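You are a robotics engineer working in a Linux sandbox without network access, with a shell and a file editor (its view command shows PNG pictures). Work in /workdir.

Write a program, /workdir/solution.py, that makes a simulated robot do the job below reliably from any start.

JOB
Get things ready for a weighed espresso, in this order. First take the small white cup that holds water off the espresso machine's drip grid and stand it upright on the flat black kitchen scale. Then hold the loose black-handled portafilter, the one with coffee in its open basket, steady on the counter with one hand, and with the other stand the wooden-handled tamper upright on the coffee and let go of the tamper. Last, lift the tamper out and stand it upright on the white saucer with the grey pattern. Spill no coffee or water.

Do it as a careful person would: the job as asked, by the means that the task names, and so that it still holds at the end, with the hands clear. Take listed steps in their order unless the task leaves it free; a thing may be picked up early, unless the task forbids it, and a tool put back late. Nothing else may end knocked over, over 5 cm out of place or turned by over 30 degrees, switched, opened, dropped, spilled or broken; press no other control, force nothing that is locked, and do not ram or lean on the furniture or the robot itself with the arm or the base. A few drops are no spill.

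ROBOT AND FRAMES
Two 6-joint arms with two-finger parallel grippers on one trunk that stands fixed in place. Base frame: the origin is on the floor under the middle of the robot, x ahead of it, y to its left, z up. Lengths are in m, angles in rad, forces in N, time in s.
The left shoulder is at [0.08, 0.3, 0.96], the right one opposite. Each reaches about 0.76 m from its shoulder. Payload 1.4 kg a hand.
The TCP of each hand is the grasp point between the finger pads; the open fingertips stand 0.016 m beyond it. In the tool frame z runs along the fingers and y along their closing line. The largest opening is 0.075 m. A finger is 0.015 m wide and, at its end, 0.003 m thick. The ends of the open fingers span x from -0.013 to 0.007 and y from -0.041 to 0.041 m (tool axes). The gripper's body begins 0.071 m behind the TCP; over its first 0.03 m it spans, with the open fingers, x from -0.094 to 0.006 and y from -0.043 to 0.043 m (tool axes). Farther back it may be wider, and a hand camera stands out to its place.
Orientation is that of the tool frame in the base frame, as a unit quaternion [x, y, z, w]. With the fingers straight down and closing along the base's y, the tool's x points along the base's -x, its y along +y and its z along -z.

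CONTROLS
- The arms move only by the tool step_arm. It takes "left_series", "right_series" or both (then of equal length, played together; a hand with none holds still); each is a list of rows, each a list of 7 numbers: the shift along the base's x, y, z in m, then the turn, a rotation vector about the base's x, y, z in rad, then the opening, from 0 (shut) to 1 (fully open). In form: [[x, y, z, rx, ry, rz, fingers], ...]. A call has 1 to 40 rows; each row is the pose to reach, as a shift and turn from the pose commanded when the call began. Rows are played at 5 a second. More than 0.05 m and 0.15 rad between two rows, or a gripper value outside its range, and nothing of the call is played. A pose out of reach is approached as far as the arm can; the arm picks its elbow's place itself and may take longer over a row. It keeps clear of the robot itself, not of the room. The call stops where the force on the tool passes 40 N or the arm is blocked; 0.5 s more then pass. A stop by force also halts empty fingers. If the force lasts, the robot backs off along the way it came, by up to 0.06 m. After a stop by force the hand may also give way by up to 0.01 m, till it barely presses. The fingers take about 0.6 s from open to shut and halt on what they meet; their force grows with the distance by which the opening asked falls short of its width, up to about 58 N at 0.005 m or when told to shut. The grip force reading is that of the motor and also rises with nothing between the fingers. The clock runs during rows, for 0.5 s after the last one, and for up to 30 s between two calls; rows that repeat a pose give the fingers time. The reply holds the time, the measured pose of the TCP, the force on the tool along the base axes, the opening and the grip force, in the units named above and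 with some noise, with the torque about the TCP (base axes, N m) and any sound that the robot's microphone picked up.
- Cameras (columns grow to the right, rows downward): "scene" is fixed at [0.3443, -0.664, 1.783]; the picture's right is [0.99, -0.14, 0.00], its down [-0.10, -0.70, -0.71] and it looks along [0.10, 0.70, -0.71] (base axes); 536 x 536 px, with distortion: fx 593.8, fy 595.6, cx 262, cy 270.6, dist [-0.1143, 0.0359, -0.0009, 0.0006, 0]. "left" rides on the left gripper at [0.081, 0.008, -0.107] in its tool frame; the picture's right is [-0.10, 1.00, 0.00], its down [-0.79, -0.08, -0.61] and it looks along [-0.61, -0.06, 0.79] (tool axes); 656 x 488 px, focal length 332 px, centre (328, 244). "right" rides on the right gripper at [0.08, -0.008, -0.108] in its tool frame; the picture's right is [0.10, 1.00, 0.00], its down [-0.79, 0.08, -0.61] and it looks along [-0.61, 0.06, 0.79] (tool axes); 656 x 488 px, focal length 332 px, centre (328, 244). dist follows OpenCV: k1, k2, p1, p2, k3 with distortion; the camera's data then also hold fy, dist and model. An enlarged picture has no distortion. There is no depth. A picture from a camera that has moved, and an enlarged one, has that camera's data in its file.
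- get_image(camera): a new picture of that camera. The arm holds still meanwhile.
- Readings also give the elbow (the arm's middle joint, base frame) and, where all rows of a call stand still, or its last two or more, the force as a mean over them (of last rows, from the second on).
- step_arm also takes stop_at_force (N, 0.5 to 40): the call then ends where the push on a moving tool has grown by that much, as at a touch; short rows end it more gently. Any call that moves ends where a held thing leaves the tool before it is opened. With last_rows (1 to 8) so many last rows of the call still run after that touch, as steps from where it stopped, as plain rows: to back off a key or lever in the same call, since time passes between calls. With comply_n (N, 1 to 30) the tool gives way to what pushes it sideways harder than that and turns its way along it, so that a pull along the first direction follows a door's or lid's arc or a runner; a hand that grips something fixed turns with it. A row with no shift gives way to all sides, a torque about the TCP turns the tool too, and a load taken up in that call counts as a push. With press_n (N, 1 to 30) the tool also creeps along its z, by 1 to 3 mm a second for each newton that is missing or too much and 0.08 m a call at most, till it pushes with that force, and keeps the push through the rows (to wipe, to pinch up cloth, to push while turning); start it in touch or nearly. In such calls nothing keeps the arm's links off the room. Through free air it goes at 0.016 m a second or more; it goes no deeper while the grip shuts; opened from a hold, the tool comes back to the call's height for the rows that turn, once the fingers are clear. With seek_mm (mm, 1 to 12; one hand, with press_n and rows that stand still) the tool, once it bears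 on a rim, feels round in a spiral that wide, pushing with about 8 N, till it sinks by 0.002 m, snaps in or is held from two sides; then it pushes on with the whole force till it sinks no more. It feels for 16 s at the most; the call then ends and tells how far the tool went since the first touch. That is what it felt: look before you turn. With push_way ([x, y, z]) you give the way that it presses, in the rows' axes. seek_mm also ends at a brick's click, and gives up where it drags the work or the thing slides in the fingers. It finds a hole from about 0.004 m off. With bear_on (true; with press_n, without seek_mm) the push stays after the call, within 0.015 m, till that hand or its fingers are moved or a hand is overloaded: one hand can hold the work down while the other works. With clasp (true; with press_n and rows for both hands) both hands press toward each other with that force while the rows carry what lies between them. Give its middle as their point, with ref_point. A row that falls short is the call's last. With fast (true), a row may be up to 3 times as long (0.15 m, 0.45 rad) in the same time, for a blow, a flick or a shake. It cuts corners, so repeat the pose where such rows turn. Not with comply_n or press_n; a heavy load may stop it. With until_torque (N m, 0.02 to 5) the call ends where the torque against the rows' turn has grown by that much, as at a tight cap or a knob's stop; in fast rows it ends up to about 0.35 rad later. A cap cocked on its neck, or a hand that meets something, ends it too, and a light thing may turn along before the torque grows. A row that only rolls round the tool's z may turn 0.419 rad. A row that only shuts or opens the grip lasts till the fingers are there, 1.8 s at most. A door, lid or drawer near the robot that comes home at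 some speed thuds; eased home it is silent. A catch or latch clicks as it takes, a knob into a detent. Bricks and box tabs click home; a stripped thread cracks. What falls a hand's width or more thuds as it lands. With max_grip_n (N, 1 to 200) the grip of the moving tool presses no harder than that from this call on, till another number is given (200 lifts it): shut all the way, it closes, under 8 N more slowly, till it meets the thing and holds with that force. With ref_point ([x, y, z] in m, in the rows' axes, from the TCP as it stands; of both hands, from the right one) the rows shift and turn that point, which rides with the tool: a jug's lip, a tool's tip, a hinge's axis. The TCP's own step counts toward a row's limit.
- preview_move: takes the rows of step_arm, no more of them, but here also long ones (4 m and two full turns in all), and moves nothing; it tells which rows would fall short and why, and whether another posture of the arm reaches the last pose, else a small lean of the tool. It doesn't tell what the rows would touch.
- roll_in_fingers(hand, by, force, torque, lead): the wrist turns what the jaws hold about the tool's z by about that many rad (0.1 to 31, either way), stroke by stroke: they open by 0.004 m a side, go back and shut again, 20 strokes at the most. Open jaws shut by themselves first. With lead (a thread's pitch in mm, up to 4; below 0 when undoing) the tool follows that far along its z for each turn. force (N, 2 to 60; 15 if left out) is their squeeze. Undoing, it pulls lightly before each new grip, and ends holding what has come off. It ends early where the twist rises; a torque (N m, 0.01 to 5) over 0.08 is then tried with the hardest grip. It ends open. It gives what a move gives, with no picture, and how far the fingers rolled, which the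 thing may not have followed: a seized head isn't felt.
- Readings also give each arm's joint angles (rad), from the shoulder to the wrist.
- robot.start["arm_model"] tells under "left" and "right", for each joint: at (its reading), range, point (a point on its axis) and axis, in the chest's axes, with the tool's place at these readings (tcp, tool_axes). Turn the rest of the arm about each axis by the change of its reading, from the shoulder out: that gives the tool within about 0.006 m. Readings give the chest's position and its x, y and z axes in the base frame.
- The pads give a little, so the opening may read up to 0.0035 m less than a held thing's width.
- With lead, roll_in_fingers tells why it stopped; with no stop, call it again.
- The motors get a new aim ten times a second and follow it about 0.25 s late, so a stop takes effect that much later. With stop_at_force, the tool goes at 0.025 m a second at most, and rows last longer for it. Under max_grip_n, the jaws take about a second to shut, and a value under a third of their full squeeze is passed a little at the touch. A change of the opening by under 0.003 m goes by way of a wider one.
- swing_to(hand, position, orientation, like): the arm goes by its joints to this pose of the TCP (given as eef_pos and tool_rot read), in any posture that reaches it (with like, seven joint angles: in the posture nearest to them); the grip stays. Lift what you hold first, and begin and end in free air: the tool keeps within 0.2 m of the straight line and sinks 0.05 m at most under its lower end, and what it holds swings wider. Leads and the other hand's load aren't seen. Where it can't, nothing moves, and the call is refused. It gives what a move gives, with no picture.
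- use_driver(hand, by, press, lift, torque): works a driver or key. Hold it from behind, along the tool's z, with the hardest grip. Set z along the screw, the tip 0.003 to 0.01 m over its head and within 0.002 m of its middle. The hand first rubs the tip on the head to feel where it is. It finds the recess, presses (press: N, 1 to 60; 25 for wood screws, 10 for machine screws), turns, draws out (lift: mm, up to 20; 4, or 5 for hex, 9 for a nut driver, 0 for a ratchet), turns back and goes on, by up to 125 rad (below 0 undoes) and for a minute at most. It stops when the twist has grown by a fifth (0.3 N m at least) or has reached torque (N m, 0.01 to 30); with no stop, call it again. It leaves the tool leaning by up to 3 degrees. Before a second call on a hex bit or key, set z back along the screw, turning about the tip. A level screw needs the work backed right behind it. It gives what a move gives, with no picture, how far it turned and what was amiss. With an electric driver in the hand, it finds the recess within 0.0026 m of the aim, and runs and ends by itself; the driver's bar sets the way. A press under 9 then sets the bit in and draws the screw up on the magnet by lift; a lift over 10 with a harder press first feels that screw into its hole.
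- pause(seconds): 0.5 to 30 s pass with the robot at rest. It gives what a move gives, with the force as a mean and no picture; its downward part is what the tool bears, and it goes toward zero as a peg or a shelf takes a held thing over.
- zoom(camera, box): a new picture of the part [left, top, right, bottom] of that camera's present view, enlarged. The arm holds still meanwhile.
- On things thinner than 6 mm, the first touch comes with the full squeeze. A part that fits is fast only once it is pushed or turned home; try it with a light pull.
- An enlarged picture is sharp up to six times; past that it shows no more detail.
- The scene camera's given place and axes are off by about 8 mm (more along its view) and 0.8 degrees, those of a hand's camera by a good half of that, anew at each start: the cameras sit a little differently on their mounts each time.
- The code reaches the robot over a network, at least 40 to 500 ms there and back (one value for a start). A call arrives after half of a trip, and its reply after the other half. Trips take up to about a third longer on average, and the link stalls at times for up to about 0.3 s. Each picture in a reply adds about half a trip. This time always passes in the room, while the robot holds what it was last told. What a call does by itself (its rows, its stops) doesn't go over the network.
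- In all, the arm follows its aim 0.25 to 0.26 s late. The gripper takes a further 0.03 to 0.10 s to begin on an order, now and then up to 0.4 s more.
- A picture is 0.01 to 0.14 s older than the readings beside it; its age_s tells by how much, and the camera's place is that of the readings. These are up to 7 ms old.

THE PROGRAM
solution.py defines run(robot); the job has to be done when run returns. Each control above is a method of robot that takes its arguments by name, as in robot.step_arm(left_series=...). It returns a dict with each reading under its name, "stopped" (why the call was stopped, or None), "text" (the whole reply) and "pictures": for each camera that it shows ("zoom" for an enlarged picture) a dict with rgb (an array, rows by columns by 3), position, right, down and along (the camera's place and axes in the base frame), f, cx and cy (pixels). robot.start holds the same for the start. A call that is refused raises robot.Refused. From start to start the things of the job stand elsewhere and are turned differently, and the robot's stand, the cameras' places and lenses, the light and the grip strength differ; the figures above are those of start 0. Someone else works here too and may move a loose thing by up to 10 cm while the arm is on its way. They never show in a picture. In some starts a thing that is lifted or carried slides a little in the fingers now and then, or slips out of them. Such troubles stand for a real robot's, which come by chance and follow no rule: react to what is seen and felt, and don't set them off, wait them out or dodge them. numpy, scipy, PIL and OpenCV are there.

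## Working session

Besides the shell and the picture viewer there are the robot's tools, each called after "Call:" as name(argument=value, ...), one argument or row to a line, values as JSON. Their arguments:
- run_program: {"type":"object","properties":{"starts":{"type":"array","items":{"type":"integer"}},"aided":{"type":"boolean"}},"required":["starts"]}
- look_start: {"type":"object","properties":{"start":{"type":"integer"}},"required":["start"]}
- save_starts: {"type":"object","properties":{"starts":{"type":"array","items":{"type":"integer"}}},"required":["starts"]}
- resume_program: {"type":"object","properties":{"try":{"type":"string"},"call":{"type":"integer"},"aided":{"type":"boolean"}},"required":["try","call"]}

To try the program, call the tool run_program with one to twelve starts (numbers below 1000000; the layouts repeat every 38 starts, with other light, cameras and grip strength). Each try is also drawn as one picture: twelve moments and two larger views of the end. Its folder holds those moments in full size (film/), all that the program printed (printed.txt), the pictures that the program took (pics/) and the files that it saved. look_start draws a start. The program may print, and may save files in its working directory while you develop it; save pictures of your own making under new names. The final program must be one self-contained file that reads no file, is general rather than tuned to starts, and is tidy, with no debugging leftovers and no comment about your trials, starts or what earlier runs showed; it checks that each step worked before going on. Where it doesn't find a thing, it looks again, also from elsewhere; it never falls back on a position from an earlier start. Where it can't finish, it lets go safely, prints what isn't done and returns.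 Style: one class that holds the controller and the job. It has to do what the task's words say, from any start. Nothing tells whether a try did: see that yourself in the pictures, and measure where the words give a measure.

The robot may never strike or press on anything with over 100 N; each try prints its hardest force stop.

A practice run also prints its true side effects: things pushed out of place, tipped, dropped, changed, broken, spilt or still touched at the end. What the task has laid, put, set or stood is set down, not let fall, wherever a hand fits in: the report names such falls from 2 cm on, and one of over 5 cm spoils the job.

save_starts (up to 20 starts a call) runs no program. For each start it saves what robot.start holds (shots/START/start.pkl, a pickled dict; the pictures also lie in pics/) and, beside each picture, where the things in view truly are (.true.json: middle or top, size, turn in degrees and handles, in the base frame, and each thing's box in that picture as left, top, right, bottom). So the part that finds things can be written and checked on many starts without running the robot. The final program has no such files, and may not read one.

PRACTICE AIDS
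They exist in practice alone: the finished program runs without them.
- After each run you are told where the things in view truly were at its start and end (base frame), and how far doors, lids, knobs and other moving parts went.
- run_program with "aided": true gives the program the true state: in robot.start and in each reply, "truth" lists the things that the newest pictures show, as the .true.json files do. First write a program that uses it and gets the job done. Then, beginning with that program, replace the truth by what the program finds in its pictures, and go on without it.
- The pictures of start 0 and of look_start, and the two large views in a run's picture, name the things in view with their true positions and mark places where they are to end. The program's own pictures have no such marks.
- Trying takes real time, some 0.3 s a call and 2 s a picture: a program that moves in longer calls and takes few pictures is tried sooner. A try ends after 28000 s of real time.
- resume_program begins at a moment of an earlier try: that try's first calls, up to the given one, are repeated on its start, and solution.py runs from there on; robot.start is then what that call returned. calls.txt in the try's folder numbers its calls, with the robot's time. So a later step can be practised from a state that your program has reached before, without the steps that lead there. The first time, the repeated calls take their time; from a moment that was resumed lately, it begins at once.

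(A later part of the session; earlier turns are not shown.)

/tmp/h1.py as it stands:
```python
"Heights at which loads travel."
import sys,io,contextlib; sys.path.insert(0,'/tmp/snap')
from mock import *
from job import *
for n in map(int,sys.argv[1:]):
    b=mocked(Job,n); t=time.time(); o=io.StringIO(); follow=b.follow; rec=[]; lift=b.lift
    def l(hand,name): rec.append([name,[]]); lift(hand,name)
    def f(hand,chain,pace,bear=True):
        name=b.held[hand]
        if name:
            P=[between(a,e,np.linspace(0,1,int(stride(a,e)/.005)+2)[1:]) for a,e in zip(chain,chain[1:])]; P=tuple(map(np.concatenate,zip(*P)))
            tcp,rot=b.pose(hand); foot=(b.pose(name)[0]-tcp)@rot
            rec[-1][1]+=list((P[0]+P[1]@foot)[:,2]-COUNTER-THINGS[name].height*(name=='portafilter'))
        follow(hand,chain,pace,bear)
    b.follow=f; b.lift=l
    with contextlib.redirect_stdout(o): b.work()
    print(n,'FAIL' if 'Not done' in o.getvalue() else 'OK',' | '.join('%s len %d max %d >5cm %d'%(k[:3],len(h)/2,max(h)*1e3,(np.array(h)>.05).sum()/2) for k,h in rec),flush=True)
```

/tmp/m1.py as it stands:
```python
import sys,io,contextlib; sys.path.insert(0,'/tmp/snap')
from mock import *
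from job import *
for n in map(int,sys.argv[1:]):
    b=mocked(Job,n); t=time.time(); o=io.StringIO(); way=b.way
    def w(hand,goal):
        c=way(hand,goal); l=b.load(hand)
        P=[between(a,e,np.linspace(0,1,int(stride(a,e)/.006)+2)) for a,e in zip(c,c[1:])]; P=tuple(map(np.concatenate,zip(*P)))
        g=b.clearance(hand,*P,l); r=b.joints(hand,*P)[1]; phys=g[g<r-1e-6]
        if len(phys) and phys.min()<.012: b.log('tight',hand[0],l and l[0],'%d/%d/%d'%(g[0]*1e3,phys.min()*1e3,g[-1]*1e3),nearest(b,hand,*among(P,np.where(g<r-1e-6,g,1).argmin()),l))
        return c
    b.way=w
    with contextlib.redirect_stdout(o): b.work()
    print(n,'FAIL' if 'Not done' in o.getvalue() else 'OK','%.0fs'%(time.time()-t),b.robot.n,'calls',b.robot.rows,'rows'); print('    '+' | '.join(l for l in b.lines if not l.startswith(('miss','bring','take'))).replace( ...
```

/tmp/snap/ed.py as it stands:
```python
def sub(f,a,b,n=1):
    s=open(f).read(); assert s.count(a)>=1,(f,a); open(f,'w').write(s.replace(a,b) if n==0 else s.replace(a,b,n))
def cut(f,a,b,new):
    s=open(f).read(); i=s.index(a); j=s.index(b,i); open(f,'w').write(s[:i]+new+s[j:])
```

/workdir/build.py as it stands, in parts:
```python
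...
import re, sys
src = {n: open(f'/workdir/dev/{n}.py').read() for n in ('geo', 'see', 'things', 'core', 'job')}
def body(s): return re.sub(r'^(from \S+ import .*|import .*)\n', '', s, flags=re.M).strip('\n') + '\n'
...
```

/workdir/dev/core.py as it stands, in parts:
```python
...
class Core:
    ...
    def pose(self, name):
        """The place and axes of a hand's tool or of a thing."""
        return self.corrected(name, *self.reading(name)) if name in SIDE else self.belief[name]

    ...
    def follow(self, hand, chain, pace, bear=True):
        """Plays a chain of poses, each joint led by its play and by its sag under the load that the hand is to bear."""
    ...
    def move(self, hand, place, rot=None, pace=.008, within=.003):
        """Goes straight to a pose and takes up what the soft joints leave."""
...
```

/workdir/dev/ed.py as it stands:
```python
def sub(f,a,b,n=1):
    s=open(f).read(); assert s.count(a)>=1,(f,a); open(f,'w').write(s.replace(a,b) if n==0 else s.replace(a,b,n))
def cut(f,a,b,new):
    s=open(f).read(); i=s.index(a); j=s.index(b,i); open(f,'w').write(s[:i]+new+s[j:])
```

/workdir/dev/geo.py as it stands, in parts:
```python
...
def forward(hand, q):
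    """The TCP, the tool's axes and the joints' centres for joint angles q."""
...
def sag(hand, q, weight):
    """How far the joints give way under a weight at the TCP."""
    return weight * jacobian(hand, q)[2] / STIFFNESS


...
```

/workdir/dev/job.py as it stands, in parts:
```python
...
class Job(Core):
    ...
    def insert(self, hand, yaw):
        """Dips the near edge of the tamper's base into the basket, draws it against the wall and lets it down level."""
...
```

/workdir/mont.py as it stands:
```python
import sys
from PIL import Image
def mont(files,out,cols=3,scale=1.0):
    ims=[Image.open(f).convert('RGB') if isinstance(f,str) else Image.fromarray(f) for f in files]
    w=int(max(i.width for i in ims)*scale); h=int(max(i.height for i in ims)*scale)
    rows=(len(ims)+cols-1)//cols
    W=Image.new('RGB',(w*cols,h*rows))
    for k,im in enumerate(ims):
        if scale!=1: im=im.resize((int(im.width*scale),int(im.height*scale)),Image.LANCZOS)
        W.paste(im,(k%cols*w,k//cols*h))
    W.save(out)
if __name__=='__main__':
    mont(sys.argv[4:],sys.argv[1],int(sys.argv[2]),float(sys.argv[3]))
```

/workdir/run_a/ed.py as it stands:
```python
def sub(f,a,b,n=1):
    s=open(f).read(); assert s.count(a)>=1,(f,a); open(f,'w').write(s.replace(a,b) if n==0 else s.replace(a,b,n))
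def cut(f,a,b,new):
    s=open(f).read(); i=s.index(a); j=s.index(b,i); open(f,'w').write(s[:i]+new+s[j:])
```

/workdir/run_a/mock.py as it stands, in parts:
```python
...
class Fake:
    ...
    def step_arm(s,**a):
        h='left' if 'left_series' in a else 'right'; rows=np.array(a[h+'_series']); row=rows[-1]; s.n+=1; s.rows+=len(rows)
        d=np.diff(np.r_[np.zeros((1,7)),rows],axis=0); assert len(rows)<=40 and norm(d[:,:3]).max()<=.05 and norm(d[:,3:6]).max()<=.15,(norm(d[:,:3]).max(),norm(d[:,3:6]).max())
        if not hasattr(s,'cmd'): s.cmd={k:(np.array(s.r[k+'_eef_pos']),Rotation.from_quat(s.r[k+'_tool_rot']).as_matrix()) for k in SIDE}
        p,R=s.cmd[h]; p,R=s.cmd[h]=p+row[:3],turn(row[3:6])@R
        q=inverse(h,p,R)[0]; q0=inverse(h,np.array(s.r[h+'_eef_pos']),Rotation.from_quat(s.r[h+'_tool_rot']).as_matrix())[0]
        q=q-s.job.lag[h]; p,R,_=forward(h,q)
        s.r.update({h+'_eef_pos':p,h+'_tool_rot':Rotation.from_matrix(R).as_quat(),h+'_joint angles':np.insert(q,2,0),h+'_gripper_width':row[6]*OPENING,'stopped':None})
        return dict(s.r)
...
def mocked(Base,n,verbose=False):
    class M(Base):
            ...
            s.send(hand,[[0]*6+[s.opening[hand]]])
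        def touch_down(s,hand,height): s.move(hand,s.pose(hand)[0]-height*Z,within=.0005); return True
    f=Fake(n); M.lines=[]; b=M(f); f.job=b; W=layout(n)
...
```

```bash
cd /workdir; python - <<'EOF'
import sys; sys.path.insert(0,'/workdir/dev')
from ed import *
sub('/workdir/dev/mock.py',"q=q-s.job.lag[h]; p,R,_=forward(h,q)","q=q-s.job.lag[h]; q=q-sag(h,q-sag(h,q,s.job.weight[h]),s.job.weight[h]); p,R,_=forward(h,q)")
sub('/workdir/dev/mock.py',"def touch_down(s,hand,height): s.move(hand,s.pose(hand)[0]-height*Z,within=.0005); return True","def touch_down(s,hand,height): p,r=s.pose(hand); s.follow(hand,[(p,r),(p-height*Z,r)],.003,bear=False)")
EOF
cp dev/*.py /tmp/snap/; mkdir -p /tmp/snap0; cp dev/*.py /tmp/snap0/; cp /tmp/old/{geo,see,things,core,job}.py /tmp/snap0/; sed 's#/tmp/snap#/tmp/snap0#' /tmp/h1.py > /tmp/h0.py; export OMP_NUM_THREADS=1; (timeout 570 python /tmp/h1.py 0 6 12 18 22 27 17 > /tmp/h_a.txt & timeout 570 python /tmp/h0.py 0 6 12 18 22 27 17 > /tmp/h_b.txt; wait); cat /tmp/h_a.txt; echo old; cat /tmp/h_b.txt
```

```text
0 OK cup len 53 max 128 >5cm 47 | cup len 29 max 64 >5cm 6 | por len 28 max 11 >5cm 0 | tam len 34 max 94 >5cm 28 | tam len 30 max 91 >5cm 15 | por len 27 max 12 >5cm 0
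6 OK cup len 52 max 117 >5cm 46 | cup len 28 max 51 >5cm 1 | por len 26 max 11 >5cm 0 | tam len 37 max 94 >5cm 29 | tam len 27 max 91 >5cm 20 | tam len 48 max 60 >5cm 14 | por len 27 max 10 >5cm 0
12 OK cup len 58 max 126 >5cm 50 | cup len 30 max 55 >5cm 4 | por len 19 max 11 >5cm 0 | tam len 32 max 94 >5cm 26 | tam len 42 max 91 >5cm 30 | tam len 84 max 81 >5cm 22 | por len 19 max 11 >5cm 0
18 OK cup len 53 max 128 >5cm 47 | cup len 29 max 64 >5cm 6 | por len 30 max 11 >5cm 0 | tam len 38 max 94 >5cm 30 | tam len 32 max 91 >5cm 17 | por len 31 max 12 >5cm 0
22 OK cup len 54 max 128 >5cm 48 | cup len 39 max 51 >5cm 3 | por len 24 max 11 >5cm 0 | tam len 31 max 94 >5cm 25 | tam len 22 max 91 >5cm 15 | tam len 35 max 48 >5cm 0 | por len 24 max 10 >5cm 0
27 OK cup len 53 max 128 >5cm 47 | cup len 29 max 64 >5cm 6 | por len 32 max 11 >5cm 0 | tam len 38 max 94 >5cm 30 | tam len 27 max 121 >5cm 20 | tam len 64 max 109 >5cm 38 | por len 31 max 10 >5cm 0
17 OK cup len 53 max 128 >5cm 47 | cup len 29 max 64 >5cm 6 | por len 71 max 128 >5cm 52 | tam len 48 max 94 >5cm 38 | tam len 80 max 91 >5cm 47 | por len 70 max 55 >5cm 29
old
0 OK cup len 53 max 128 >5cm 47 | cup len 29 max 64 >5cm 6 | por len 28 max 28 >5cm 0 | tam len 34 max 94 >5cm 28 | tam len 32 max 91 >5cm 20 | por len 28 max 50 >5cm 0
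6 OK cup len 52 max 117 >5cm 46 | cup len 28 max 51 >5cm 1 | por len 27 max 31 >5cm 0 | tam len 37 max 94 >5cm 29 | tam len 27 max 91 >5cm 20 | tam len 48 max 60 >5cm 14 | por len 27 max 35 >5cm 0
12 OK cup len 58 max 126 >5cm 50 | cup len 30 max 55 >5cm 4 | por len 19 max 11 >5cm 0 | tam len 32 max 94 >5cm 26 | tam len 44 max 104 >5cm 32 | tam len 84 max 70 >5cm 45 | por len 19 max 11 >5cm 0
18 OK cup len 53 max 128 >5cm 47 | cup len 29 max 64 >5cm 6 | por len 30 max 28 >5cm 0 | tam len 38 max 94 >5cm 30 | tam len 34 max 91 >5cm 22 | por len 29 max 42 >5cm 0
22 OK cup len 54 max 128 >5cm 48 | cup len 39 max 51 >5cm 3 | por len 24 max 34 >5cm 0 | tam len 31 max 94 >5cm 25 | tam len 24 max 113 >5cm 18 | tam len 35 max 60 >5cm 3 | por len 24 max 30 >5cm 0
27 OK cup len 53 max 128 >5cm 47 | cup len 29 max 64 >5cm 6 | por len 32 max 32 >5cm 0 | tam len 38 max 94 >5cm 30 | tam len 23 max 93 >5cm 17 | tam len 70 max 68 >5cm 24 | por len 32 max 35 >5cm 0
17 OK cup len 53 max 128 >5cm 47 | cup len 29 max 64 >5cm 6 | por len 71 max 128 >5cm 52 | tam len 49 max 94 >5cm 38 | tam len 80 max 91 >5cm 47 | por len 70 max 58 >5cm 28
```

```bash
cd /workdir; python build.py solution.py; cp solution.py bak/solution_v2.py; export OMP_NUM_THREADS=1; nohup python /tmp/m1.py 24 25 26 28 29 30 31 32 33 34 35 36 37 1 2 3 4 5 7 8 9 10 11 > /tmp/m_all.txt 2>&1 &
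```

```text
1709 lines, 0 long
```

Call:
run_program(
  starts=[316,317,318,319,320,321,322,323,324,325,326,327],
  aided=false,
)

```text
start 316: the program ran to its end; ended at 551 s after 234 calls; force stops 0; side effects: espresso cup tipped; spilled 37 ml or g; something was spilt; picture: runs/038_start316/film.png
truly, at the start (base frame, m): espresso cup middle [0.772, -0.063, 1.032], turned -98.0 degrees; kitchen scale pan top [0.478, -0.02, 0.923], turned -90.0 degrees; portafilter middle [0.523, -0.335, 0.938], turned 0.0 degrees; tamper middle [0.504, -0.157, 0.948], turned -8.0 degrees; left portafilter top [0.523, -0.264, 0.955], turned 0.0 degrees; saucer middle [0.384, -0.507, 0.913], turned 125.0 degrees; tea towel middle [0.425, 0.561, 0.908], its own corners [[0.339, 0.449, 0.906], [0.346, 0.448, 0.908], [0.344, 0.457, 0.909], [0.342, 0.458, 0.911]], 26% lying open; top barista drawers barista drawer middle [0.55, 0.38, 0.779], slid to 0.0 (shut 0.0, open 0.475); kitchen scale middle [0.46, -0.02, 0.914], turned -90.0 degrees; kitchen scale tare button middle [0.374, -0.075, 0.924], slid to -0.0 (shut 0.0, open 0.002)
truly, at the end (base frame, m): espresso cup middle [0.437, 0.187, 0.925], turned 0.0 degrees; kitchen scale pan top [0.478, -0.02, 0.923], turned -90.0 degrees; portafilter middle [0.523, -0.335, 0.938], turned 0.0 degrees; tamper middle [0.504, -0.157, 0.948], turned -8.0 degrees; left portafilter top [0.523, -0.264, 0.955], turned 0.0 degrees; saucer middle [0.384, -0.507, 0.913], turned 125.0 degrees; tea towel middle [0.425, 0.561, 0.908], its own corners [[0.339, 0.449, 0.906], [0.346, 0.448, 0.908], [0.344, 0.457, 0.909], [0.342, 0.458, 0.911]], 26% lying open; kitchen scale tare button middle [0.374, -0.075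, 0.924], slid to -0.0 (shut 0.0, open 0.002); top barista drawers barista drawer middle [0.55, 0.38, 0.779], slid to 0.0 (shut 0.0, open 0.475)
truly, parts that move: top barista drawers barista drawer slides from 0 (shut) to 475 (open) mm: 0 at the start, 0 to 0 on the way, 0 at the end; kitchen scale tare button slides from 0 (shut) to 2 (open) mm: -0 at the start, -0 to -0 on the way, -0 at the end; hot water spout turns from -24 (shut) to 24 (open) degrees: 0 at the start, 0 to 0 on the way, 0 at the end; right brew lever turns from -28 (shut) to 28 (open) degrees: -28 at the start, -28 to -28 on the way, -28 at the end; left brew lever turns from -28 (shut) to 28 (open) degrees: -28 at the start, -28 to -28 on the way, -28 at the end; left temperature up key slides from 0 (shut) to 1 (open) mm: -0 at the start, -0 to -0 on the way, -0 at the end; left group heater switch turns from 20 (shut) to -20 (open) degrees: -20 at the start, -20 to -20 on the way, -20 at the end; left temperature down key slides from 0 (shut) to 1 (open) mm: -0 at the start, -0 to -0 on the way, -0 at the end
Trouble with standing the cup on the scale: the right hand missed the cup.
Trouble with standing the cup on the scale: no upright cup is to be found.
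Trouble with standing the cup on the scale: no upright cup is to be found.
Trouble with standing the cup on the scale: no upright cup is to be found.
Trouble with standing the cup on the scale: no upright cup is to be found.
Trouble with standing the cup on the scale: no upright cup is to be found.
Trouble with standing the cup on the scale: no upright cup is to be found.
Not done: standing the cup on the scale.
Not done: standing the tamper on the coffee.
Not done: standing the tamper on the saucer.

start 317: the program ran to its end; ended at 272 s after 122 calls; force stops 0; side effects: none; picture: runs/038_start317/film.png
truly, at the start (base frame, m): espresso cup middle [0.772, 0.337, 1.032], turned -98.0 degrees; kitchen scale pan top [0.478, 0.38, 0.923], turned -90.0 degrees; portafilter middle [0.41, 0.1, 0.938], turned -90.0 degrees; tamper middle [0.381, 0.243, 0.948], turned 70.0 degrees; left portafilter top [0.481, 0.1, 0.955], turned -90.0 degrees; saucer middle [0.528, -0.08, 0.913], turned 145.0 degrees; kitchen scale tare button middle [0.374, 0.325, 0.924], slid to -0.0 (shut 0.0, open 0.002); kitchen scale middle [0.46, 0.38, 0.914], turned -90.0 degrees; paper cup middle [0.37, -0.82, 0.961], turned -90.0 degrees; dosing cup middle [0.6, -0.48, 0.935], turned -90.0 degrees; grinder brush middle [0.585, -0.64, 0.914], turned -87.0 degrees; steel milk jug middle [0.598, -0.33, 0.96], turned -95.0 degrees
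truly, at the end (base frame, m): espresso cup middle [0.492, 0.376, 0.95], turned -22.0 degrees; kitchen scale pan top [0.478, 0.38, 0.923], turned -90.0 degrees; portafilter middle [0.41, 0.098, 0.938], turned -90.0 degrees; tamper middle [0.526, -0.08, 0.953], turned 55.0 degrees; left portafilter top [0.48, 0.098, 0.955], turned -90.0 degrees; saucer middle [0.528, -0.08, 0.913], turned 145.0 degrees; kitchen scale tare button middle [0.374, 0.325, 0.924], slid to -0.0 (shut 0.0, open 0.002); kitchen scale middle [0.46, 0.38, 0.914], turned -90.0 degrees; dosing cup middle [0.6, -0.48, 0.935], turned -90.0 degrees; steel milk jug middle [0.598, -0.33, 0.96], turned -95.0 degrees; grinder brush middle [0.585, -0.64, 0.914], turned -87.0 degrees; paper cup middle [0.37, -0.82, 0.961], turned -90.0 degrees
truly, parts that move: kitchen scale tare button slides from 0 (shut) to 2 (open) mm: -0 at the start, -0 to -0 on the way, -0 at the end; hot water spout turns from -24 (shut) to 24 (open) degrees: 0 at the start, 0 to 0 on the way, 0 at the end; left brew lever turns from -28 (shut) to 28 (open) degrees: -28 at the start, -28 to -28 on the way, -28 at the end; right brew lever turns from -28 (shut) to 28 (open) degrees: -28 at the start, -28 to -28 on the way, -28 at the end; main switch turns from -35 (shut) to 35 (open) degrees: 35 at the start, 35 to 35 on the way, 35 at the end; left temperature up key slides from 0 (shut) to 1 (open) mm: -0 at the start, -0 to -0 on the way, -0 at the end; left group heater switch turns from 20 (shut) to -20 (open) degrees: -20 at the start, -20 to -20 on the way, -20 at the end; left temperature down key slides from 0 (shut) to 1 (open) mm: -0 at the start, -0 to -0 on the way, -0 at the end

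start 318: the program ran to its end; ended at 519 s after 228 calls; force stops 0; side effects: espresso cup tipped; spilled 34 ml or g; something was spilt; picture: runs/038_start318/film.png
truly, at the start (base frame, m): espresso cup middle [0.772, 0.237, 1.032], turned -98.0 degrees; kitchen scale pan top [0.478, 0.28, 0.923], turned -90.0 degrees; portafilter middle [0.565, -0.021, 0.938], turned 93.0 degrees; tamper middle [0.353, 0.107, 0.948], turned -54.0 degrees; left portafilter top [0.494, -0.024, 0.955], turned 93.0 degrees; saucer middle [0.534, -0.227, 0.913], turned -36.0 degrees; kitchen scale tare button middle [0.374, 0.225, 0.924], slid to -0.0 (shut 0.0, open 0.002); kitchen scale middle [0.46, 0.28, 0.914], turned -90.0 degrees; steel milk jug middle [0.598, -0.43, 0.96], turned -95.0 degrees; dosing cup middle [0.6, -0.58, 0.935], turned -90.0 degrees; dry rag middle [0.668, 0.131, 0.917], its own corners [[0.611, 0.19, 0.908], [0.607, 0.18, 0.914], [0.591, 0.169, 0.915], [0.612, 0.189, 0.924]], 29% lying open
truly, at the end (base frame, m): espresso cup middle [0.377, 0.438, 0.925], turned 62.0 degrees; kitchen scale pan top [0.478, 0.28, 0.923], turned -90.0 degrees; portafilter middle [0.565, -0.021, 0.938], turned 93.0 degrees; tamper middle [0.353, 0.107, 0.948], turned -54.0 degrees; left portafilter top [0.494, -0.024, 0.955], turned 93.0 degrees; saucer middle [0.534, -0.227, 0.913], turned -36.0 degrees; kitchen scale tare button middle [0.374, 0.225, 0.924], slid to -0.0 (shut 0.0, open 0.002); kitchen scale middle [0.46, 0.28, 0.914], turned -90.0 degrees; steel milk jug middle [0.598, -0.43, 0.96], turned -95.0 degrees; dosing cup middle [0.6, -0.58, 0.935], turned -90.0 degrees
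truly, parts that move: kitchen scale tare button slides from 0 (shut) to 2 (open) mm: -0 at the start, -0 to -0 on the way, -0 at the end; hot water spout turns from -24 (shut) to 24 (open) degrees: 0 at the start, 0 to 0 on the way, 0 at the end; hot water switch turns from 20 (shut) to -20 (open) degrees: 20 at the start, 20 to 20 on the way, 20 at the end; left brew lever turns from -28 (shut) to 28 (open) degrees: -28 at the start, -28 to -28 on the way, -28 at the end; right brew lever turns from -28 (shut) to 28 (open) degrees: -28 at the start, -28 to -28 on the way, -28 at the end; left temperature up key slides from 0 (shut) to 1 (open) mm: -0 at the start, -0 to -0 on the way, -0 at the end; left group heater switch turns from 20 (shut) to -20 (open) degrees: -20 at the start, -20 to -20 on the way, -20 at the end; left temperature down key slides from 0 (shut) to 1 (open) mm: -0 at the start, -0 to -0 on the way, -0 at the end
Trouble with standing the cup on the scale: the left hand missed the cup.
Trouble with standing the cup on the scale: no upright cup is to be found.
Trouble with standing the cup on the scale: no upright cup is to be found.
Trouble with standing the cup on the scale: no upright cup is to be found.
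Trouble with standing the cup on the scale: no upright cup is to be found.
Trouble with standing the cup on the scale: no upright cup is to be found.
Trouble with standing the cup on the scale: no upright cup is to be found.
Not done: standing the cup on the scale.
Not done: standing the tamper on the coffee.
Not done: standing the tamper on the saucer.

start 319: the program ran to its end; ended at 449 s after 188 calls; force stops 0; side effects: none; picture: runs/038_start319/film.png
truly, at the start (base frame, m): espresso cup middle [0.772, 0.237, 1.032], turned -98.0 degrees; kitchen scale pan top [0.478, 0.28, 0.923], turned -90.0 degrees; portafilter middle [0.519, -0.043, 0.938], turned 97.0 degrees; tamper middle [0.34, 0.121, 0.948], turned 47.0 degrees; left portafilter top [0.449, -0.052, 0.955], turned 97.0 degrees; saucer middle [0.386, -0.199, 0.913], turned 40.0 degrees; kitchen scale middle [0.46, 0.28, 0.914], turned -90.0 degrees; steel milk jug middle [0.598, -0.43, 0.96], turned -95.0 degrees; dosing cup middle [0.6, -0.58, 0.935], turned -90.0 degrees; dry rag middle [0.668, 0.131, 0.917], its own corners [[0.611, 0.19, 0.908], [0.607, 0.18, 0.914], [0.591, 0.169, 0.915], [0.612, 0.189, 0.924]], 29% lying open
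truly, at the end (base frame, m): espresso cup middle [0.488, 0.268, 0.95], turned -78.0 degrees; kitchen scale pan top [0.478, 0.28, 0.923], turned -90.0 degrees; portafilter middle [0.521, -0.046, 0.938], turned 97.0 degrees; tamper middle [0.382, -0.198, 0.953], turned 26.0 degrees; left portafilter top [0.451, -0.055, 0.955], turned 97.0 degrees; saucer middle [0.386, -0.199, 0.913], turned 40.0 degrees; kitchen scale middle [0.46, 0.28, 0.914], turned -90.0 degrees; steel milk jug middle [0.598, -0.43, 0.96], turned -95.0 degrees; dosing cup middle [0.6, -0.58, 0.935], turned -90.0 degrees
truly, parts that move: kitchen scale tare button slides from 0 (shut) to 2 (open) mm: -0 at the start, -0 to -0 on the way, -0 at the end; hot water spout turns from -24 (shut) to 24 (open) degrees: 0 at the start, 0 to 0 on the way, 0 at the end; left brew lever turns from -28 (shut) to 28 (open) degrees: -28 at the start, -28 to -28 on the way, -28 at the end; right brew lever turns from -28 (shut) to 28 (open) degrees: -28 at the start, -28 to -28 on the way, -28 at the end; main switch turns from -35 (shut) to 35 (open) degrees: 35 at the start, 35 to 35 on the way, 35 at the end; boiler down key slides from 0 (shut) to 1 (open) mm: -0 at the start, -0 to -0 on the way, -0 at the end; boiler up key slides from 0 (shut) to 1 (open) mm: -0 at the start, -0 to -0 on the way, -0 at the end; boiler set key slides from 0 (shut) to 1 (open) mm: -0 at the start, -0 to -0 on the way, -0 at the end
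Trouble with standing the tamper on the coffee: the tamper is not where it was.

start 320: the program ran to its end; ended at 367 s after 143 calls; force stops 0; side effects: none; picture: runs/038_start320/film.png
truly, at the start (base frame, m): espresso cup middle [0.772, 0.237, 1.032], turned -98.0 degrees; kitchen scale pan top [0.478, 0.28, 0.923], turned -90.0 degrees; portafilter middle [0.468, 0.009, 0.938], turned -82.0 degrees; tamper middle [0.483, 0.124, 0.948], turned -170.0 degrees; left portafilter top [0.538, 0.018, 0.955], turned -82.0 degrees; saucer middle [0.37, -0.243, 0.913], turned 155.0 degrees; kitchen scale tare button middle [0.374, 0.225, 0.924], slid to -0.0 (shut 0.0, open 0.002); kitchen scale middle [0.46, 0.28, 0.914], turned -90.0 degrees; steel milk jug middle [0.598, -0.43, 0.96], turned -95.0 degrees; dosing cup middle [0.6, -0.58, 0.935], turned -90.0 degrees; dry rag middle [0.668, 0.131, 0.917], its own corners [[0.611, 0.19, 0.908], [0.607, 0.18, 0.914], [0.591, 0.169, 0.915], [0.612, 0.189, 0.924]], 29% lying open
truly, at the end (base frame, m): espresso cup middle [0.494, 0.278, 0.95], turned -19.0 degrees; kitchen scale pan top [0.478, 0.28, 0.923], turned -90.0 degrees; portafilter middle [0.468, 0.009, 0.938], turned -82.0 degrees; tamper middle [0.366, -0.241, 0.953], turned -153.0 degrees; saucer middle [0.37, -0.243, 0.913], turned 155.0 degrees; kitchen scale tare button middle [0.374, 0.225, 0.924], slid to -0.0 (shut 0.0, open 0.002); kitchen scale middle [0.46, 0.28, 0.914], turned -90.0 degrees; steel milk jug middle [0.598, -0.43, 0.96], turned -95.0 degrees; dosing cup middle [0.6, -0.58, 0.935], turned -90.0 degrees
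truly, parts that move: kitchen scale tare button slides from 0 (shut) to 2 (open) mm: -0 at the start, -0 to -0 on the way, -0 at the end; hot water spout turns from -24 (shut) to 24 (open) degrees: 0 at the start, 0 to 0 on the way, 0 at the end; left brew lever turns from -28 (shut) to 28 (open) degrees: -28 at the start, -28 to -28 on the way, -28 at the end; right brew lever turns from -28 (shut) to 28 (open) degrees: -28 at the start, -28 to -28 on the way, -28 at the end; left temperature up key slides from 0 (shut) to 1 (open) mm: -0 at the start, -0 to -0 on the way, -0 at the end; left group heater switch turns from 20 (shut) to -20 (open) degrees: -20 at the start, -20 to -20 on the way, -20 at the end; left temperature down key slides from 0 (shut) to 1 (open) mm: -0 at the start, -0 to -0 on the way, -0 at the end; right group heater switch turns from 20 (shut) to -20 (open) degrees: -20 at the start, -20 to -20 on the way, -20 at the end
Trouble with standing the tamper on the coffee: the tamper is not where it was.

start 321: the program ran to its end; ended at 407 s after 182 calls; force stops 0; side effects: none; picture: runs/038_start321/film.png
truly, at the start (base frame, m): espresso cup middle [0.772, -0.363, 1.032], turned -98.0 degrees; kitchen scale pan top [0.478, -0.32, 0.923], turned -90.0 degrees; portafilter middle [0.44, -0.676, 0.938], turned 86.0 degrees; tamper middle [0.339, -0.506, 0.948], turned 97.0 degrees; left portafilter top [0.369, -0.671, 0.955], turned 86.0 degrees; saucer middle [0.443, -0.865, 0.913], turned 79.0 degrees; tea towel middle [0.425, 0.261, 0.908], its own corners [[0.339, 0.149, 0.906], [0.346, 0.148, 0.908], [0.344, 0.157, 0.909], [0.342, 0.158, 0.911]], 26% lying open; kitchen scale tare button middle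 [0.374, -0.375, 0.924], slid to -0.0 (shut 0.0, open 0.002); kitchen scale middle [0.46, -0.32, 0.914], turned -90.0 degrees; top barista drawers barista drawer middle [0.55, 0.08, 0.779], slid to 0.0 (shut 0.0, open 0.475); wooden tray middle [0.7, 0.23, 0.925], turned 0.0 degrees; dry rag middle [0.668, -0.469, 0.917], its own corners [[0.611, -0.41, 0.908], [0.607, -0.42, 0.914], [0.591, -0.431, 0.915], [0.612, -0.411, 0.924]], 29% lying open
truly, at the end (base frame, m): espresso cup middle [0.489, -0.327, 0.95], turned -38.0 degrees; kitchen scale pan top [0.478, -0.32, 0.923], turned -90.0 degrees; portafilter middle [0.442, -0.673, 0.938], turned 86.0 degrees; tamper middle [0.443, -0.868, 0.953], turned 71.0 degrees; left portafilter top [0.372, -0.669, 0.955], turned 86.0 degrees; saucer middle [0.443, -0.865, 0.913], turned 79.0 degrees; kitchen scale tare button middle [0.374, -0.375, 0.924], slid to -0.0 (shut 0.0, open 0.002); kitchen scale middle [0.46, -0.32, 0.914], turned -90.0 degrees; tea towel middle [0.425, 0.261, 0.908], its own corners [[0.339, 0.149, 0.906], [0.346, 0.148, 0.908], [0.344, 0.157, 0.909], [0.342, 0.158, 0.911]], 26% lying open
truly, parts that move: kitchen scale tare button slides from 0 (shut) to 2 (open) mm: -0 at the start, -0 to -0 on the way, -0 at the end; top barista drawers barista drawer slides from 0 (shut) to 475 (open) mm: 0 at the start, 0 to 0 on the way, 0 at the end; hot water spout turns from -24 (shut) to 24 (open) degrees: 0 at the start, 0 to 0 on the way, 0 at the end; left brew lever turns from -28 (shut) to 28 (open) degrees: -28 at the start, -28 to -28 on the way, -28 at the end; right brew lever turns from -28 (shut) to 28 (open) degrees: -28 at the start, -28 to -28 on the way, -28 at the end; left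 temperature up key slides from 0 (shut) to 1 (open) mm: -0 at the start, -0 to -0 on the way, -0 at the end; left group heater switch turns from 20 (shut) to -20 (open) degrees: -20 at the start, -20 to -20 on the way, -20 at the end; left temperature down key slides from 0 (shut) to 1 (open) mm: -0 at the start, -0 to -0 on the way, -0 at the end

start 322: the program ran to its end; ended at 677 s after 292 calls; force stops 0; side effects: none; picture: runs/038_start322/film.png
truly, at the start (base frame, m): espresso cup middle [0.772, 0.237, 1.032], turned -98.0 degrees; kitchen scale pan top [0.478, 0.28, 0.923], turned -90.0 degrees; portafilter middle [0.579, -0.035, 0.938], turned 98.0 degrees; tamper middle [0.386, 0.138, 0.948], turned 74.0 degrees; left portafilter top [0.509, -0.044, 0.955], turned 98.0 degrees; saucer middle [0.422, -0.194, 0.913], turned -102.0 degrees; kitchen scale tare button middle [0.374, 0.225, 0.924], slid to -0.0 (shut 0.0, open 0.002); kitchen scale middle [0.46, 0.28, 0.914], turned -90.0 degrees; steel milk jug middle [0.598, -0.43, 0.96], turned -95.0 degrees; dosing cup middle [0.6, -0.58, 0.935], turned -90.0 degrees; dry rag middle [0.668, 0.131, 0.917], its own corners [[0.611, 0.19, 0.908], [0.607, 0.18, 0.914], [0.591, 0.169, 0.915], [0.612, 0.189, 0.924]], 29% lying open
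truly, at the end (base frame, m): espresso cup middle [0.473, 0.269, 0.95], turned -124.0 degrees; kitchen scale pan top [0.478, 0.28, 0.923], turned -90.0 degrees; portafilter middle [0.567, -0.055, 0.938], turned 89.0 degrees; tamper middle [0.425, -0.196, 0.953], turned 81.0 degrees; left portafilter top [0.497, -0.054, 0.955], turned 89.0 degrees; saucer middle [0.422, -0.194, 0.913], turned -102.0 degrees; kitchen scale tare button middle [0.374, 0.225, 0.924], slid to -0.0 (shut 0.0, open 0.002); kitchen scale middle [0.46, 0.28, 0.914], turned -90.0 degrees; steel milk jug middle [0.598, -0.43, 0.96], turned -95.0 degrees; dosing cup middle [0.6, -0.58, 0.935], turned -90.0 degrees
truly, parts that move: kitchen scale tare button slides from 0 (shut) to 2 (open) mm: -0 at the start, -0 to -0 on the way, -0 at the end; hot water spout turns from -24 (shut) to 24 (open) degrees: 0 at the start, 0 to 0 on the way, 0 at the end; left brew lever turns from -28 (shut) to 28 (open) degrees: -28 at the start, -28 to -28 on the way, -28 at the end; right brew lever turns from -28 (shut) to 28 (open) degrees: -28 at the start, -28 to -28 on the way, -28 at the end; left temperature up key slides from 0 (shut) to 1 (open) mm: -0 at the start, -0 to -0 on the way, -0 at the end; left group heater switch turns from 20 (shut) to -20 (open) degrees: -20 at the start, -20 to -20 on the way, -20 at the end; left temperature down key slides from 0 (shut) to 1 (open) mm: -0 at the start, -0 to -0 on the way, -0 at the end; pressure needle turns from -135 (shut) to 135 (open) degrees: -17 at the start, -17 to -17 on the way, -17 at the end
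Trouble with standing the tamper on the coffee: the tamper does not go into the basket.
Trouble with putting the portafilter back: the right arm was stopped in row 14 (right hand): the held thing left the tool; the commanded pose is now the measured one.

start 323: the program ran to its end; ended at 428 s after 178 calls; force stops 0; side effects: none; picture: runs/038_start323/film.png
truly, at the start (base frame, m): espresso cup middle [0.772, 0.337, 1.032], turned -98.0 degrees; kitchen scale pan top [0.478, 0.38, 0.923], turned -90.0 degrees; portafilter middle [0.574, 0.11, 0.938], turned 84.0 degrees; tamper middle [0.354, 0.12, 0.948], turned -127.0 degrees; left portafilter top [0.503, 0.117, 0.955], turned 84.0 degrees; saucer middle [0.409, -0.05, 0.913], turned 173.0 degrees; kitchen scale tare button middle [0.374, 0.325, 0.924], slid to -0.0 (shut 0.0, open 0.002); kitchen scale middle [0.46, 0.38, 0.914], turned -90.0 degrees; dosing cup middle [0.6, -0.48, 0.935], turned -90.0 degrees; dry rag middle [0.668, 0.231, 0.917], its own corners [[0.611, 0.29, 0.908], [0.607, 0.28, 0.914], [0.591, 0.269, 0.915], [0.612, 0.289, 0.924]], 29% lying open; steel milk jug middle [0.598, -0.33, 0.96], turned -95.0 degrees; portafilter middle [0.714, 0.182, 1.123], turned -100.0 degrees
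truly, at the end (base frame, m): espresso cup middle [0.491, 0.383, 0.95], turned 23.0 degrees; kitchen scale pan top [0.478, 0.38, 0.923], turned -90.0 degrees; portafilter middle [0.561, 0.094, 0.938], turned 77.0 degrees; tamper middle [0.406, -0.048, 0.953], turned -140.0 degrees; left portafilter top [0.492, 0.11, 0.955], turned 77.0 degrees; saucer middle [0.409, -0.05, 0.913], turned 173.0 degrees; kitchen scale tare button middle [0.374, 0.325, 0.924], slid to -0.0 (shut 0.0, open 0.002); kitchen scale middle [0.46, 0.38, 0.914], turned -90.0 degrees; dosing cup middle [0.6, -0.48, 0.935], turned -90.0 degrees; steel milk jug middle [0.598, -0.33, 0.96], turned -95.0 degrees; grinder brush middle [0.585, -0.64, 0.914], turned -87.0 degrees; paper cup middle [0.37, -0.82, 0.961], turned -90.0 degrees
truly, parts that move: kitchen scale tare button slides from 0 (shut) to 2 (open) mm: -0 at the start, -0 to -0 on the way, -0 at the end; hot water spout turns from -24 (shut) to 24 (open) degrees: 0 at the start, 0 to 0 on the way, 0 at the end; left brew lever turns from -28 (shut) to 28 (open) degrees: -28 at the start, -28 to -28 on the way, -28 at the end; right brew lever turns from -28 (shut) to 28 (open) degrees: -28 at the start, -28 to -28 on the way, -28 at the end; main switch turns from -35 (shut) to 35 (open) degrees: 35 at the start, 35 to 35 on the way, 35 at the end; left temperature up key slides from 0 (shut) to 1 (open) mm: -0 at the start, -0 to -0 on the way, -0 at the end; left group heater switch turns from 20 (shut) to -20 (open) degrees: -20 at the start, -20 to -20 on the way, -20 at the end; left temperature down key slides from 0 (shut) to 1 (open) mm: -0 at the start, -0 to -0 on the way, -0 at the end

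start 324: the program ran to its end; ended at 285 s after 132 calls; force stops 0; side effects: none; picture: runs/038_start324/film.png
truly, at the start (base frame, m): espresso cup middle [0.772, 0.137, 1.032], turned -98.0 degrees; kitchen scale pan top [0.478, 0.18, 0.923], turned -90.0 degrees; portafilter middle [0.465, -0.11, 0.938], turned -90.0 degrees; tamper middle [0.483, 0.007, 0.948], turned -169.0 degrees; left portafilter top [0.536, -0.11, 0.955], turned -90.0 degrees; saucer middle [0.365, -0.24, 0.913], turned 89.0 degrees; kitchen scale tare button middle [0.374, 0.125, 0.924], slid to -0.0 (shut 0.0, open 0.002); kitchen scale middle [0.46, 0.18, 0.914], turned -90.0 degrees; steel milk jug middle [0.598, -0.53, 0.96], turned -95.0 degrees; dosing cup middle [0.6, -0.68, 0.935], turned -90.0 degrees; top barista drawers barista drawer middle [0.55, 0.58, 0.779], slid to 0.0 (shut 0.0, open 0.475)
truly, at the end (base frame, m): espresso cup middle [0.488, 0.172, 0.95], turned -51.0 degrees; kitchen scale pan top [0.478, 0.18, 0.923], turned -90.0 degrees; portafilter middle [0.465, -0.111, 0.938], turned -89.0 degrees; tamper middle [0.364, -0.238, 0.953], turned -160.0 degrees; left portafilter top [0.536, -0.11, 0.955], turned -89.0 degrees; saucer middle [0.365, -0.24, 0.913], turned 89.0 degrees; kitchen scale middle [0.46, 0.18, 0.914], turned -90.0 degrees; steel milk jug middle [0.598, -0.53, 0.96], turned -95.0 degrees; kitchen scale tare button middle [0.374, 0.125, 0.924], slid to -0.0 (shut 0.0, open 0.002)
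truly, parts that move: kitchen scale tare button slides from 0 (shut) to 2 (open) mm: -0 at the start, -0 to -0 on the way, -0 at the end; top barista drawers barista drawer slides from 0 (shut) to 475 (open) mm: 0 at the start, 0 to 0 on the way, 0 at the end; hot water spout turns from -24 (shut) to 24 (open) degrees: 0 at the start, 0 to 0 on the way, 0 at the end; left brew lever turns from -28 (shut) to 28 (open) degrees: -28 at the start, -28 to -28 on the way, -28 at the end; right brew lever turns from -28 (shut) to 28 (open) degrees: -28 at the start, -28 to -28 on the way, -28 at the end; main switch turns from -35 (shut) to 35 (open) degrees: 35 at the start, 35 to 35 on the way, 35 at the end; boiler down key slides from 0 (shut) to 1 (open) mm: -0 at the start, -0 to -0 on the way, -0 at the end; boiler up key slides from 0 (shut) to 1 (open) mm: -0 at the start, -0 to -0 on the way, -0 at the end

start 325: the program ran to its end; ended at 491 s after 201 calls; force stops 0; side effects: none; picture: runs/038_start325/film.png
truly, at the start (base frame, m): espresso cup middle [0.772, 0.137, 1.032], turned -98.0 degrees; kitchen scale pan top [0.478, 0.18, 0.923], turned -90.0 degrees; portafilter middle [0.489, -0.148, 0.938], turned -58.0 degrees; tamper middle [0.437, -0.003, 0.948], turned 118.0 degrees; left portafilter top [0.548, -0.111, 0.955], turned -58.0 degrees; saucer middle [0.521, -0.356, 0.913], turned -98.0 degrees; kitchen scale tare button middle [0.374, 0.125, 0.924], slid to -0.0 (shut 0.0, open 0.002); kitchen scale middle [0.46, 0.18, 0.914], turned -90.0 degrees; steel milk jug middle [0.598, -0.53, 0.96], turned -95.0 degrees; dosing cup middle [0.6, -0.68, 0.935], turned -90.0 degrees
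truly, at the end (base frame, m): espresso cup middle [0.487, 0.167, 0.95], turned -80.0 degrees; kitchen scale pan top [0.478, 0.18, 0.923], turned -90.0 degrees; portafilter middle [0.481, -0.152, 0.938], turned -59.0 degrees; tamper middle [0.52, -0.356, 0.953], turned 88.0 degrees; left portafilter top [0.541, -0.115, 0.955], turned -59.0 degrees; saucer middle [0.521, -0.356, 0.913], turned -98.0 degrees; kitchen scale middle [0.46, 0.18, 0.914], turned -90.0 degrees; kitchen scale tare button middle [0.374, 0.125, 0.924], slid to -0.0 (shut 0.0, open 0.002); steel milk jug middle [0.598, -0.53, 0.96], turned -95.0 degrees
truly, parts that move: kitchen scale tare button slides from 0 (shut) to 2 (open) mm: -0 at the start, -0 to -0 on the way, -0 at the end; hot water spout turns from -24 (shut) to 24 (open) degrees: 0 at the start, 0 to 0 on the way, 0 at the end; left brew lever turns from -28 (shut) to 28 (open) degrees: -28 at the start, -28 to -28 on the way, -28 at the end; right brew lever turns from -28 (shut) to 28 (open) degrees: -28 at the start, -28 to -28 on the way, -28 at the end; left temperature up key slides from 0 (shut) to 1 (open) mm: -0 at the start, -0 to -0 on the way, -0 at the end; left group heater switch turns from 20 (shut) to -20 (open) degrees: -20 at the start, -20 to -20 on the way, -20 at the end; left temperature down key slides from 0 (shut) to 1 (open) mm: -0 at the start, -0 to -0 on the way, -0 at the end; right group heater switch turns from 20 (shut) to -20 (open) degrees: -20 at the start, -20 to -20 on the way, -20 at the end
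Trouble with standing the tamper on the saucer: the left arm was stopped in row 13 (left hand): the held thing left the tool; the commanded pose is now the measured one.

start 326: the program ran to its end; ended at 718 s after 274 calls; force stops 0; side effects: none; picture: runs/038_start326/film.png
truly, at the start (base frame, m): espresso cup middle [0.772, 0.137, 1.032], turned -98.0 degrees; kitchen scale pan top [0.478, 0.18, 0.923], turned -90.0 degrees; portafilter middle [0.515, -0.112, 0.938], turned 85.0 degrees; tamper middle [0.44, 0.05, 0.948], turned 95.0 degrees; left portafilter top [0.444, -0.105, 0.955], turned 85.0 degrees; saucer middle [0.448, -0.388, 0.913], turned 123.0 degrees; kitchen scale tare button middle [0.374, 0.125, 0.924], slid to -0.0 (shut 0.0, open 0.002); kitchen scale middle [0.46, 0.18, 0.914], turned -90.0 degrees; steel milk jug middle [0.598, -0.53, 0.96], turned -95.0 degrees; dosing cup middle [0.6, -0.68, 0.935], turned -90.0 degrees; top barista drawers barista drawer middle [0.55, 0.58, 0.779], slid to 0.0 (shut 0.0, open 0.475)
truly, at the end (base frame, m): espresso cup middle [0.478, 0.169, 0.95], turned -108.0 degrees; kitchen scale pan top [0.478, 0.18, 0.923], turned -90.0 degrees; portafilter middle [0.521, -0.113, 0.938], turned 87.0 degrees; tamper middle [0.448, -0.389, 0.953], turned 24.0 degrees; left portafilter top [0.451, -0.109, 0.955], turned 87.0 degrees; saucer middle [0.448, -0.388, 0.913], turned 123.0 degrees; kitchen scale middle [0.46, 0.18, 0.914], turned -90.0 degrees; steel milk jug middle [0.598, -0.53, 0.96], turned -95.0 degrees; kitchen scale tare button middle [0.374, 0.125, 0.924], slid to -0.0 (shut 0.0, open 0.002)
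truly, parts that move: kitchen scale tare button slides from 0 (shut) to 2 (open) mm: -0 at the start, -0 to -0 on the way, -0 at the end; top barista drawers barista drawer slides from 0 (shut) to 475 (open) mm: 0 at the start, 0 to 0 on the way, 0 at the end; hot water spout turns from -24 (shut) to 24 (open) degrees: 0 at the start, 0 to 0 on the way, 0 at the end; left brew lever turns from -28 (shut) to 28 (open) degrees: -28 at the start, -28 to -28 on the way, -28 at the end; right brew lever turns from -28 (shut) to 28 (open) degrees: -28 at the start, -28 to -28 on the way, -28 at the end; boiler down key slides from 0 (shut) to 1 (open) mm: -0 at the start, -0 to -0 on the way, -0 at the end; left temperature up key slides from 0 (shut) to 1 (open) mm: -0 at the start, -0 to -0 on the way, -0 at the end; left group heater switch turns from 20 (shut) to -20 (open) degrees: -20 at the start, -20 to -20 on the way, -20 at the end
Trouble with standing the tamper on the coffee: the tamper does not go into the basket.

start 327: the program ran to its end; ended at 395 s after 168 calls; force stops 0; side effects: none; picture: runs/038_start327/film.png
truly, at the start (base frame, m): espresso cup middle [0.772, 0.337, 1.032], turned -98.0 degrees; kitchen scale pan top [0.478, 0.38, 0.923], turned -90.0 degrees; portafilter middle [0.563, 0.013, 0.938], turned 94.0 degrees; tamper middle [0.488, 0.177, 0.948], turned 88.0 degrees; left portafilter top [0.492, 0.008, 0.955], turned 94.0 degrees; saucer middle [0.438, -0.178, 0.913], turned 18.0 degrees; kitchen scale tare button middle [0.374, 0.325, 0.924], slid to -0.0 (shut 0.0, open 0.002); kitchen scale middle [0.46, 0.38, 0.914], turned -90.0 degrees; dosing cup middle [0.6, -0.48, 0.935], turned -90.0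 degrees; dry rag middle [0.668, 0.231, 0.917], its own corners [[0.611, 0.29, 0.908], [0.607, 0.28, 0.914], [0.591, 0.269, 0.915], [0.612, 0.289, 0.924]], 29% lying open; paper cup middle [0.37, -0.82, 0.961], turned -90.0 degrees; steel milk jug middle [0.598, -0.33, 0.96], turned -95.0 degrees; grinder brush middle [0.585, -0.64, 0.914], turned -87.0 degrees; portafilter middle [0.714, 0.182, 1.123], turned -100.0 degrees
truly, at the end (base frame, m): espresso cup middle [0.491, 0.381, 0.95], turned 21.0 degrees; kitchen scale pan top [0.478, 0.38, 0.923], turned -90.0 degrees; portafilter middle [0.571, 0.014, 0.938], turned 98.0 degrees; tamper middle [0.437, -0.18, 0.953], turned 38.0 degrees; left portafilter top [0.501, 0.004, 0.955], turned 98.0 degrees; saucer middle [0.438, -0.178, 0.913], turned 18.0 degrees; kitchen scale tare button middle [0.374, 0.325, 0.924], slid to -0.0 (shut 0.0, open 0.002); kitchen scale middle [0.46, 0.38, 0.914], turned -90.0 degrees; steel milk jug middle [0.598, -0.33, 0.96], turned -95.0 degrees; dosing cup middle [0.6, -0.48, 0.935], turned -90.0 degrees; grinder brush middle [0.585, -0.64, 0.914], turned -87.0 degrees
truly, parts that move: kitchen scale tare button slides from 0 (shut) to 2 (open) mm: -0 at the start, -0 to -0 on the way, -0 at the end; hot water spout turns from -24 (shut) to 24 (open) degrees: 0 at the start, 0 to 0 on the way, 0 at the end; left brew lever turns from -28 (shut) to 28 (open) degrees: -28 at the start, -28 to -28 on the way, -28 at the end; right brew lever turns from -28 (shut) to 28 (open) degrees: -28 at the start, -28 to -28 on the way, -28 at the end; boiler down key slides from 0 (shut) to 1 (open) mm: -0 at the start, -0 to -0 on the way, -0 at the end; left temperature up key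 slides from 0 (shut) to 1 (open) mm: -0 at the start, -0 to -0 on the way, -0 at the end; left group heater switch turns from 20 (shut) to -20 (open) degrees: -20 at the start, -20 to -20 on the way, -20 at the end; left temperature down key slides from 0 (shut) to 1 (open) mm: -0 at the start, -0 to -0 on the way, -0 at the end
```

```bash
cd /workdir/runs; for s in 316 318; do echo $s; ls 038_start$s/pics/*.png | head -48 | xargs -n1 basename | tr '\n' ' '; echo; head -70 038_start$s/calls.txt | awk '{printf "%s:%s%s ",$1,$2,substr($4,1,1)}'; echo; done; cat /tmp/m_all.txt | grep -v '^ ' | tr '\n' ';'
```

```text
316
000_left.png 000_right.png 000_scene.png 004_scene.png 005_left.png 006_right.png 010_scene.png 011_left.png 012_right.png 017_right.png 018_right.png 021_right.png 023_right.png 026_right.png 030_right.png 034_right.png 037_right.png 040_right.png 042_right.png 045_right.png 050_right.png 051_scene.png 053_right.png 056_right.png 058_right.png 063_right.png 071_scene.png 072_left.png 073_right.png 077_scene.png 078_left.png 079_right.png 082_scene.png 083_left.png 084_right.png 088_scene.png 089_left.png 090_right.png 094_scene.png 095_left.png 096_right.png 099_scene.png 100_left.png 101_right.png 104_scene.png 105_left.png 106_right.png 110_scene.png 
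1:4.5s 2:8.2s 3:8.5g 4:8.9g 5:9.4g 6:23.0s 7:25.4s 8:25.8g 9:26.2g 10:26.6g 11:44.4s 12:50.5s 13:50.8g 14:52.5g 15:58.7s 16:59.0g 17:61.7s 18:62.0g 19:67.6s 20:67.9g 21:71.3s 22:72.8s 23:73.1g 24:76.5s 25:79.1s 26:79.4g 27:87.2s 28:87.5g 29:94.4s 30:94.7g 31:97.9s 32:98.1g 33:100.6s 34:100.8g 35:103.8s 36:105.6s 37:108.5s 38:108.7g 39:109.8g 40:114.7s 41:115.0g 42:119.6s 43:119.8g 44:123.1s 45:123.4g 46:126.7s 47:127.9s 48:129.1s 49:129.4g 50:135.4s 51:137.0s 52:139.8s 53:142.7s 54:148.9s 55:149.2g 56:149.6g 57:150.0g 58:162.1s 59:164.3s 60:164.6g 61:165.0g 62:165.4g 63:170.4s 64:172.8s 65:173.1g 66:173.4g 67:173.8g 68:181.1s 69:183.2s 70:183.5g 
318
000_left.png 000_right.png 000_scene.png 004_scene.png 005_left.png 006_right.png 011_left.png 012_left.png 015_left.png 018_left.png 020_left.png 023_left.png 028_left.png 031_left.png 034_left.png 036_left.png 039_left.png 044_left.png 047_left.png 049_left.png 053_left.png 056_left.png 064_scene.png 065_left.png 066_right.png 070_scene.png 071_left.png 072_right.png 076_scene.png 077_left.png 078_right.png 081_scene.png 082_left.png 083_right.png 087_scene.png 088_left.png 089_right.png 093_scene.png 094_left.png 095_right.png 098_scene.png 099_left.png 100_right.png 104_scene.png 105_left.png 106_right.png 109_scene.png 110_left.png 
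1:4.0s 2:7.7s 3:7.8g 4:8.1g 5:8.5g 6:41.3s 7:46.7s 8:46.9g 9:48.6g 10:53.0s 11:53.2g 12:58.6s 13:58.8g 14:61.7s 15:61.9g 16:65.0s 17:65.3g 18:69.2s 19:71.6s 20:73.1s 21:73.3g 22:80.2s 23:80.4g 24:87.0s 25:87.2g 26:91.0s 27:91.2g 28:93.7s 29:94.0g 30:97.2s 31:98.9s 32:101.7s 33:101.9g 34:107.2s 35:107.5g 36:111.6s 37:111.8g 38:114.9s 39:116.2s 40:116.4g 41:119.5s 42:120.7s 43:120.9g 44:124.0s 45:125.3s 46:128.0s 47:131.3s 48:134.1s 49:134.3g 50:134.6g 51:135.0g 52:150.5s 53:152.6s 54:152.8g 55:153.1g 56:153.4g 57:158.7s 58:161.0s 59:161.2g 60:161.5g 61:161.9g 62:166.9s 63:169.0s 64:169.2g 65:169.5g 66:169.8g 67:177.7s 68:181.6s 69:181.8g 70:182.1g 
24 OK 28s 66 calls 643 rows;25 OK 23s 64 calls 620 rows;26 OK 23s 65 calls 629 rows;28 OK 40s 78 calls 741 rows;29 OK 108s 116 calls 1173 rows;30 OK 32s 88 calls 896 rows;31 OK 71s 65 calls 628 rows;32 OK 30s 65 calls 653 rows;33 OK 132s 104 calls 1111 rows;34 OK 44s 78 calls 791 rows;35 OK 23s 65 calls 646 rows;36 OK 226s 107 calls 1168 rows;37 OK 20s 64 calls 625 rows;1 OK 29s 67 calls 691 rows;2 OK 25s 68 calls 659 rows;3 OK 20s 65 calls 627 rows;4 OK 36s 67 calls 669 rows;5 OK 46s 78 calls 800 rows;7 OK 24s 65 calls 629 rows;8 OK 69s 102 calls 998 rows;9 OK 20s 66 calls 634 rows;10 OK 24s 65 calls 627 rows;11 OK 39s 78 calls 780 rows;
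```

```bash
cd /workdir/runs; python /workdir/mont.py /tmp/a.png 4 .6 038_start316/pics/{042_right,045_right,050_right,051_scene,053_right,056_right,058_right,063_right}.png; python /workdir/mont.py /tmp/b.png 4 .6 038_start318/pics/{036_left,039_left,044_left,047_left,049_left,053_left,056_left,064_scene}.png
```

```text
(no output)
```

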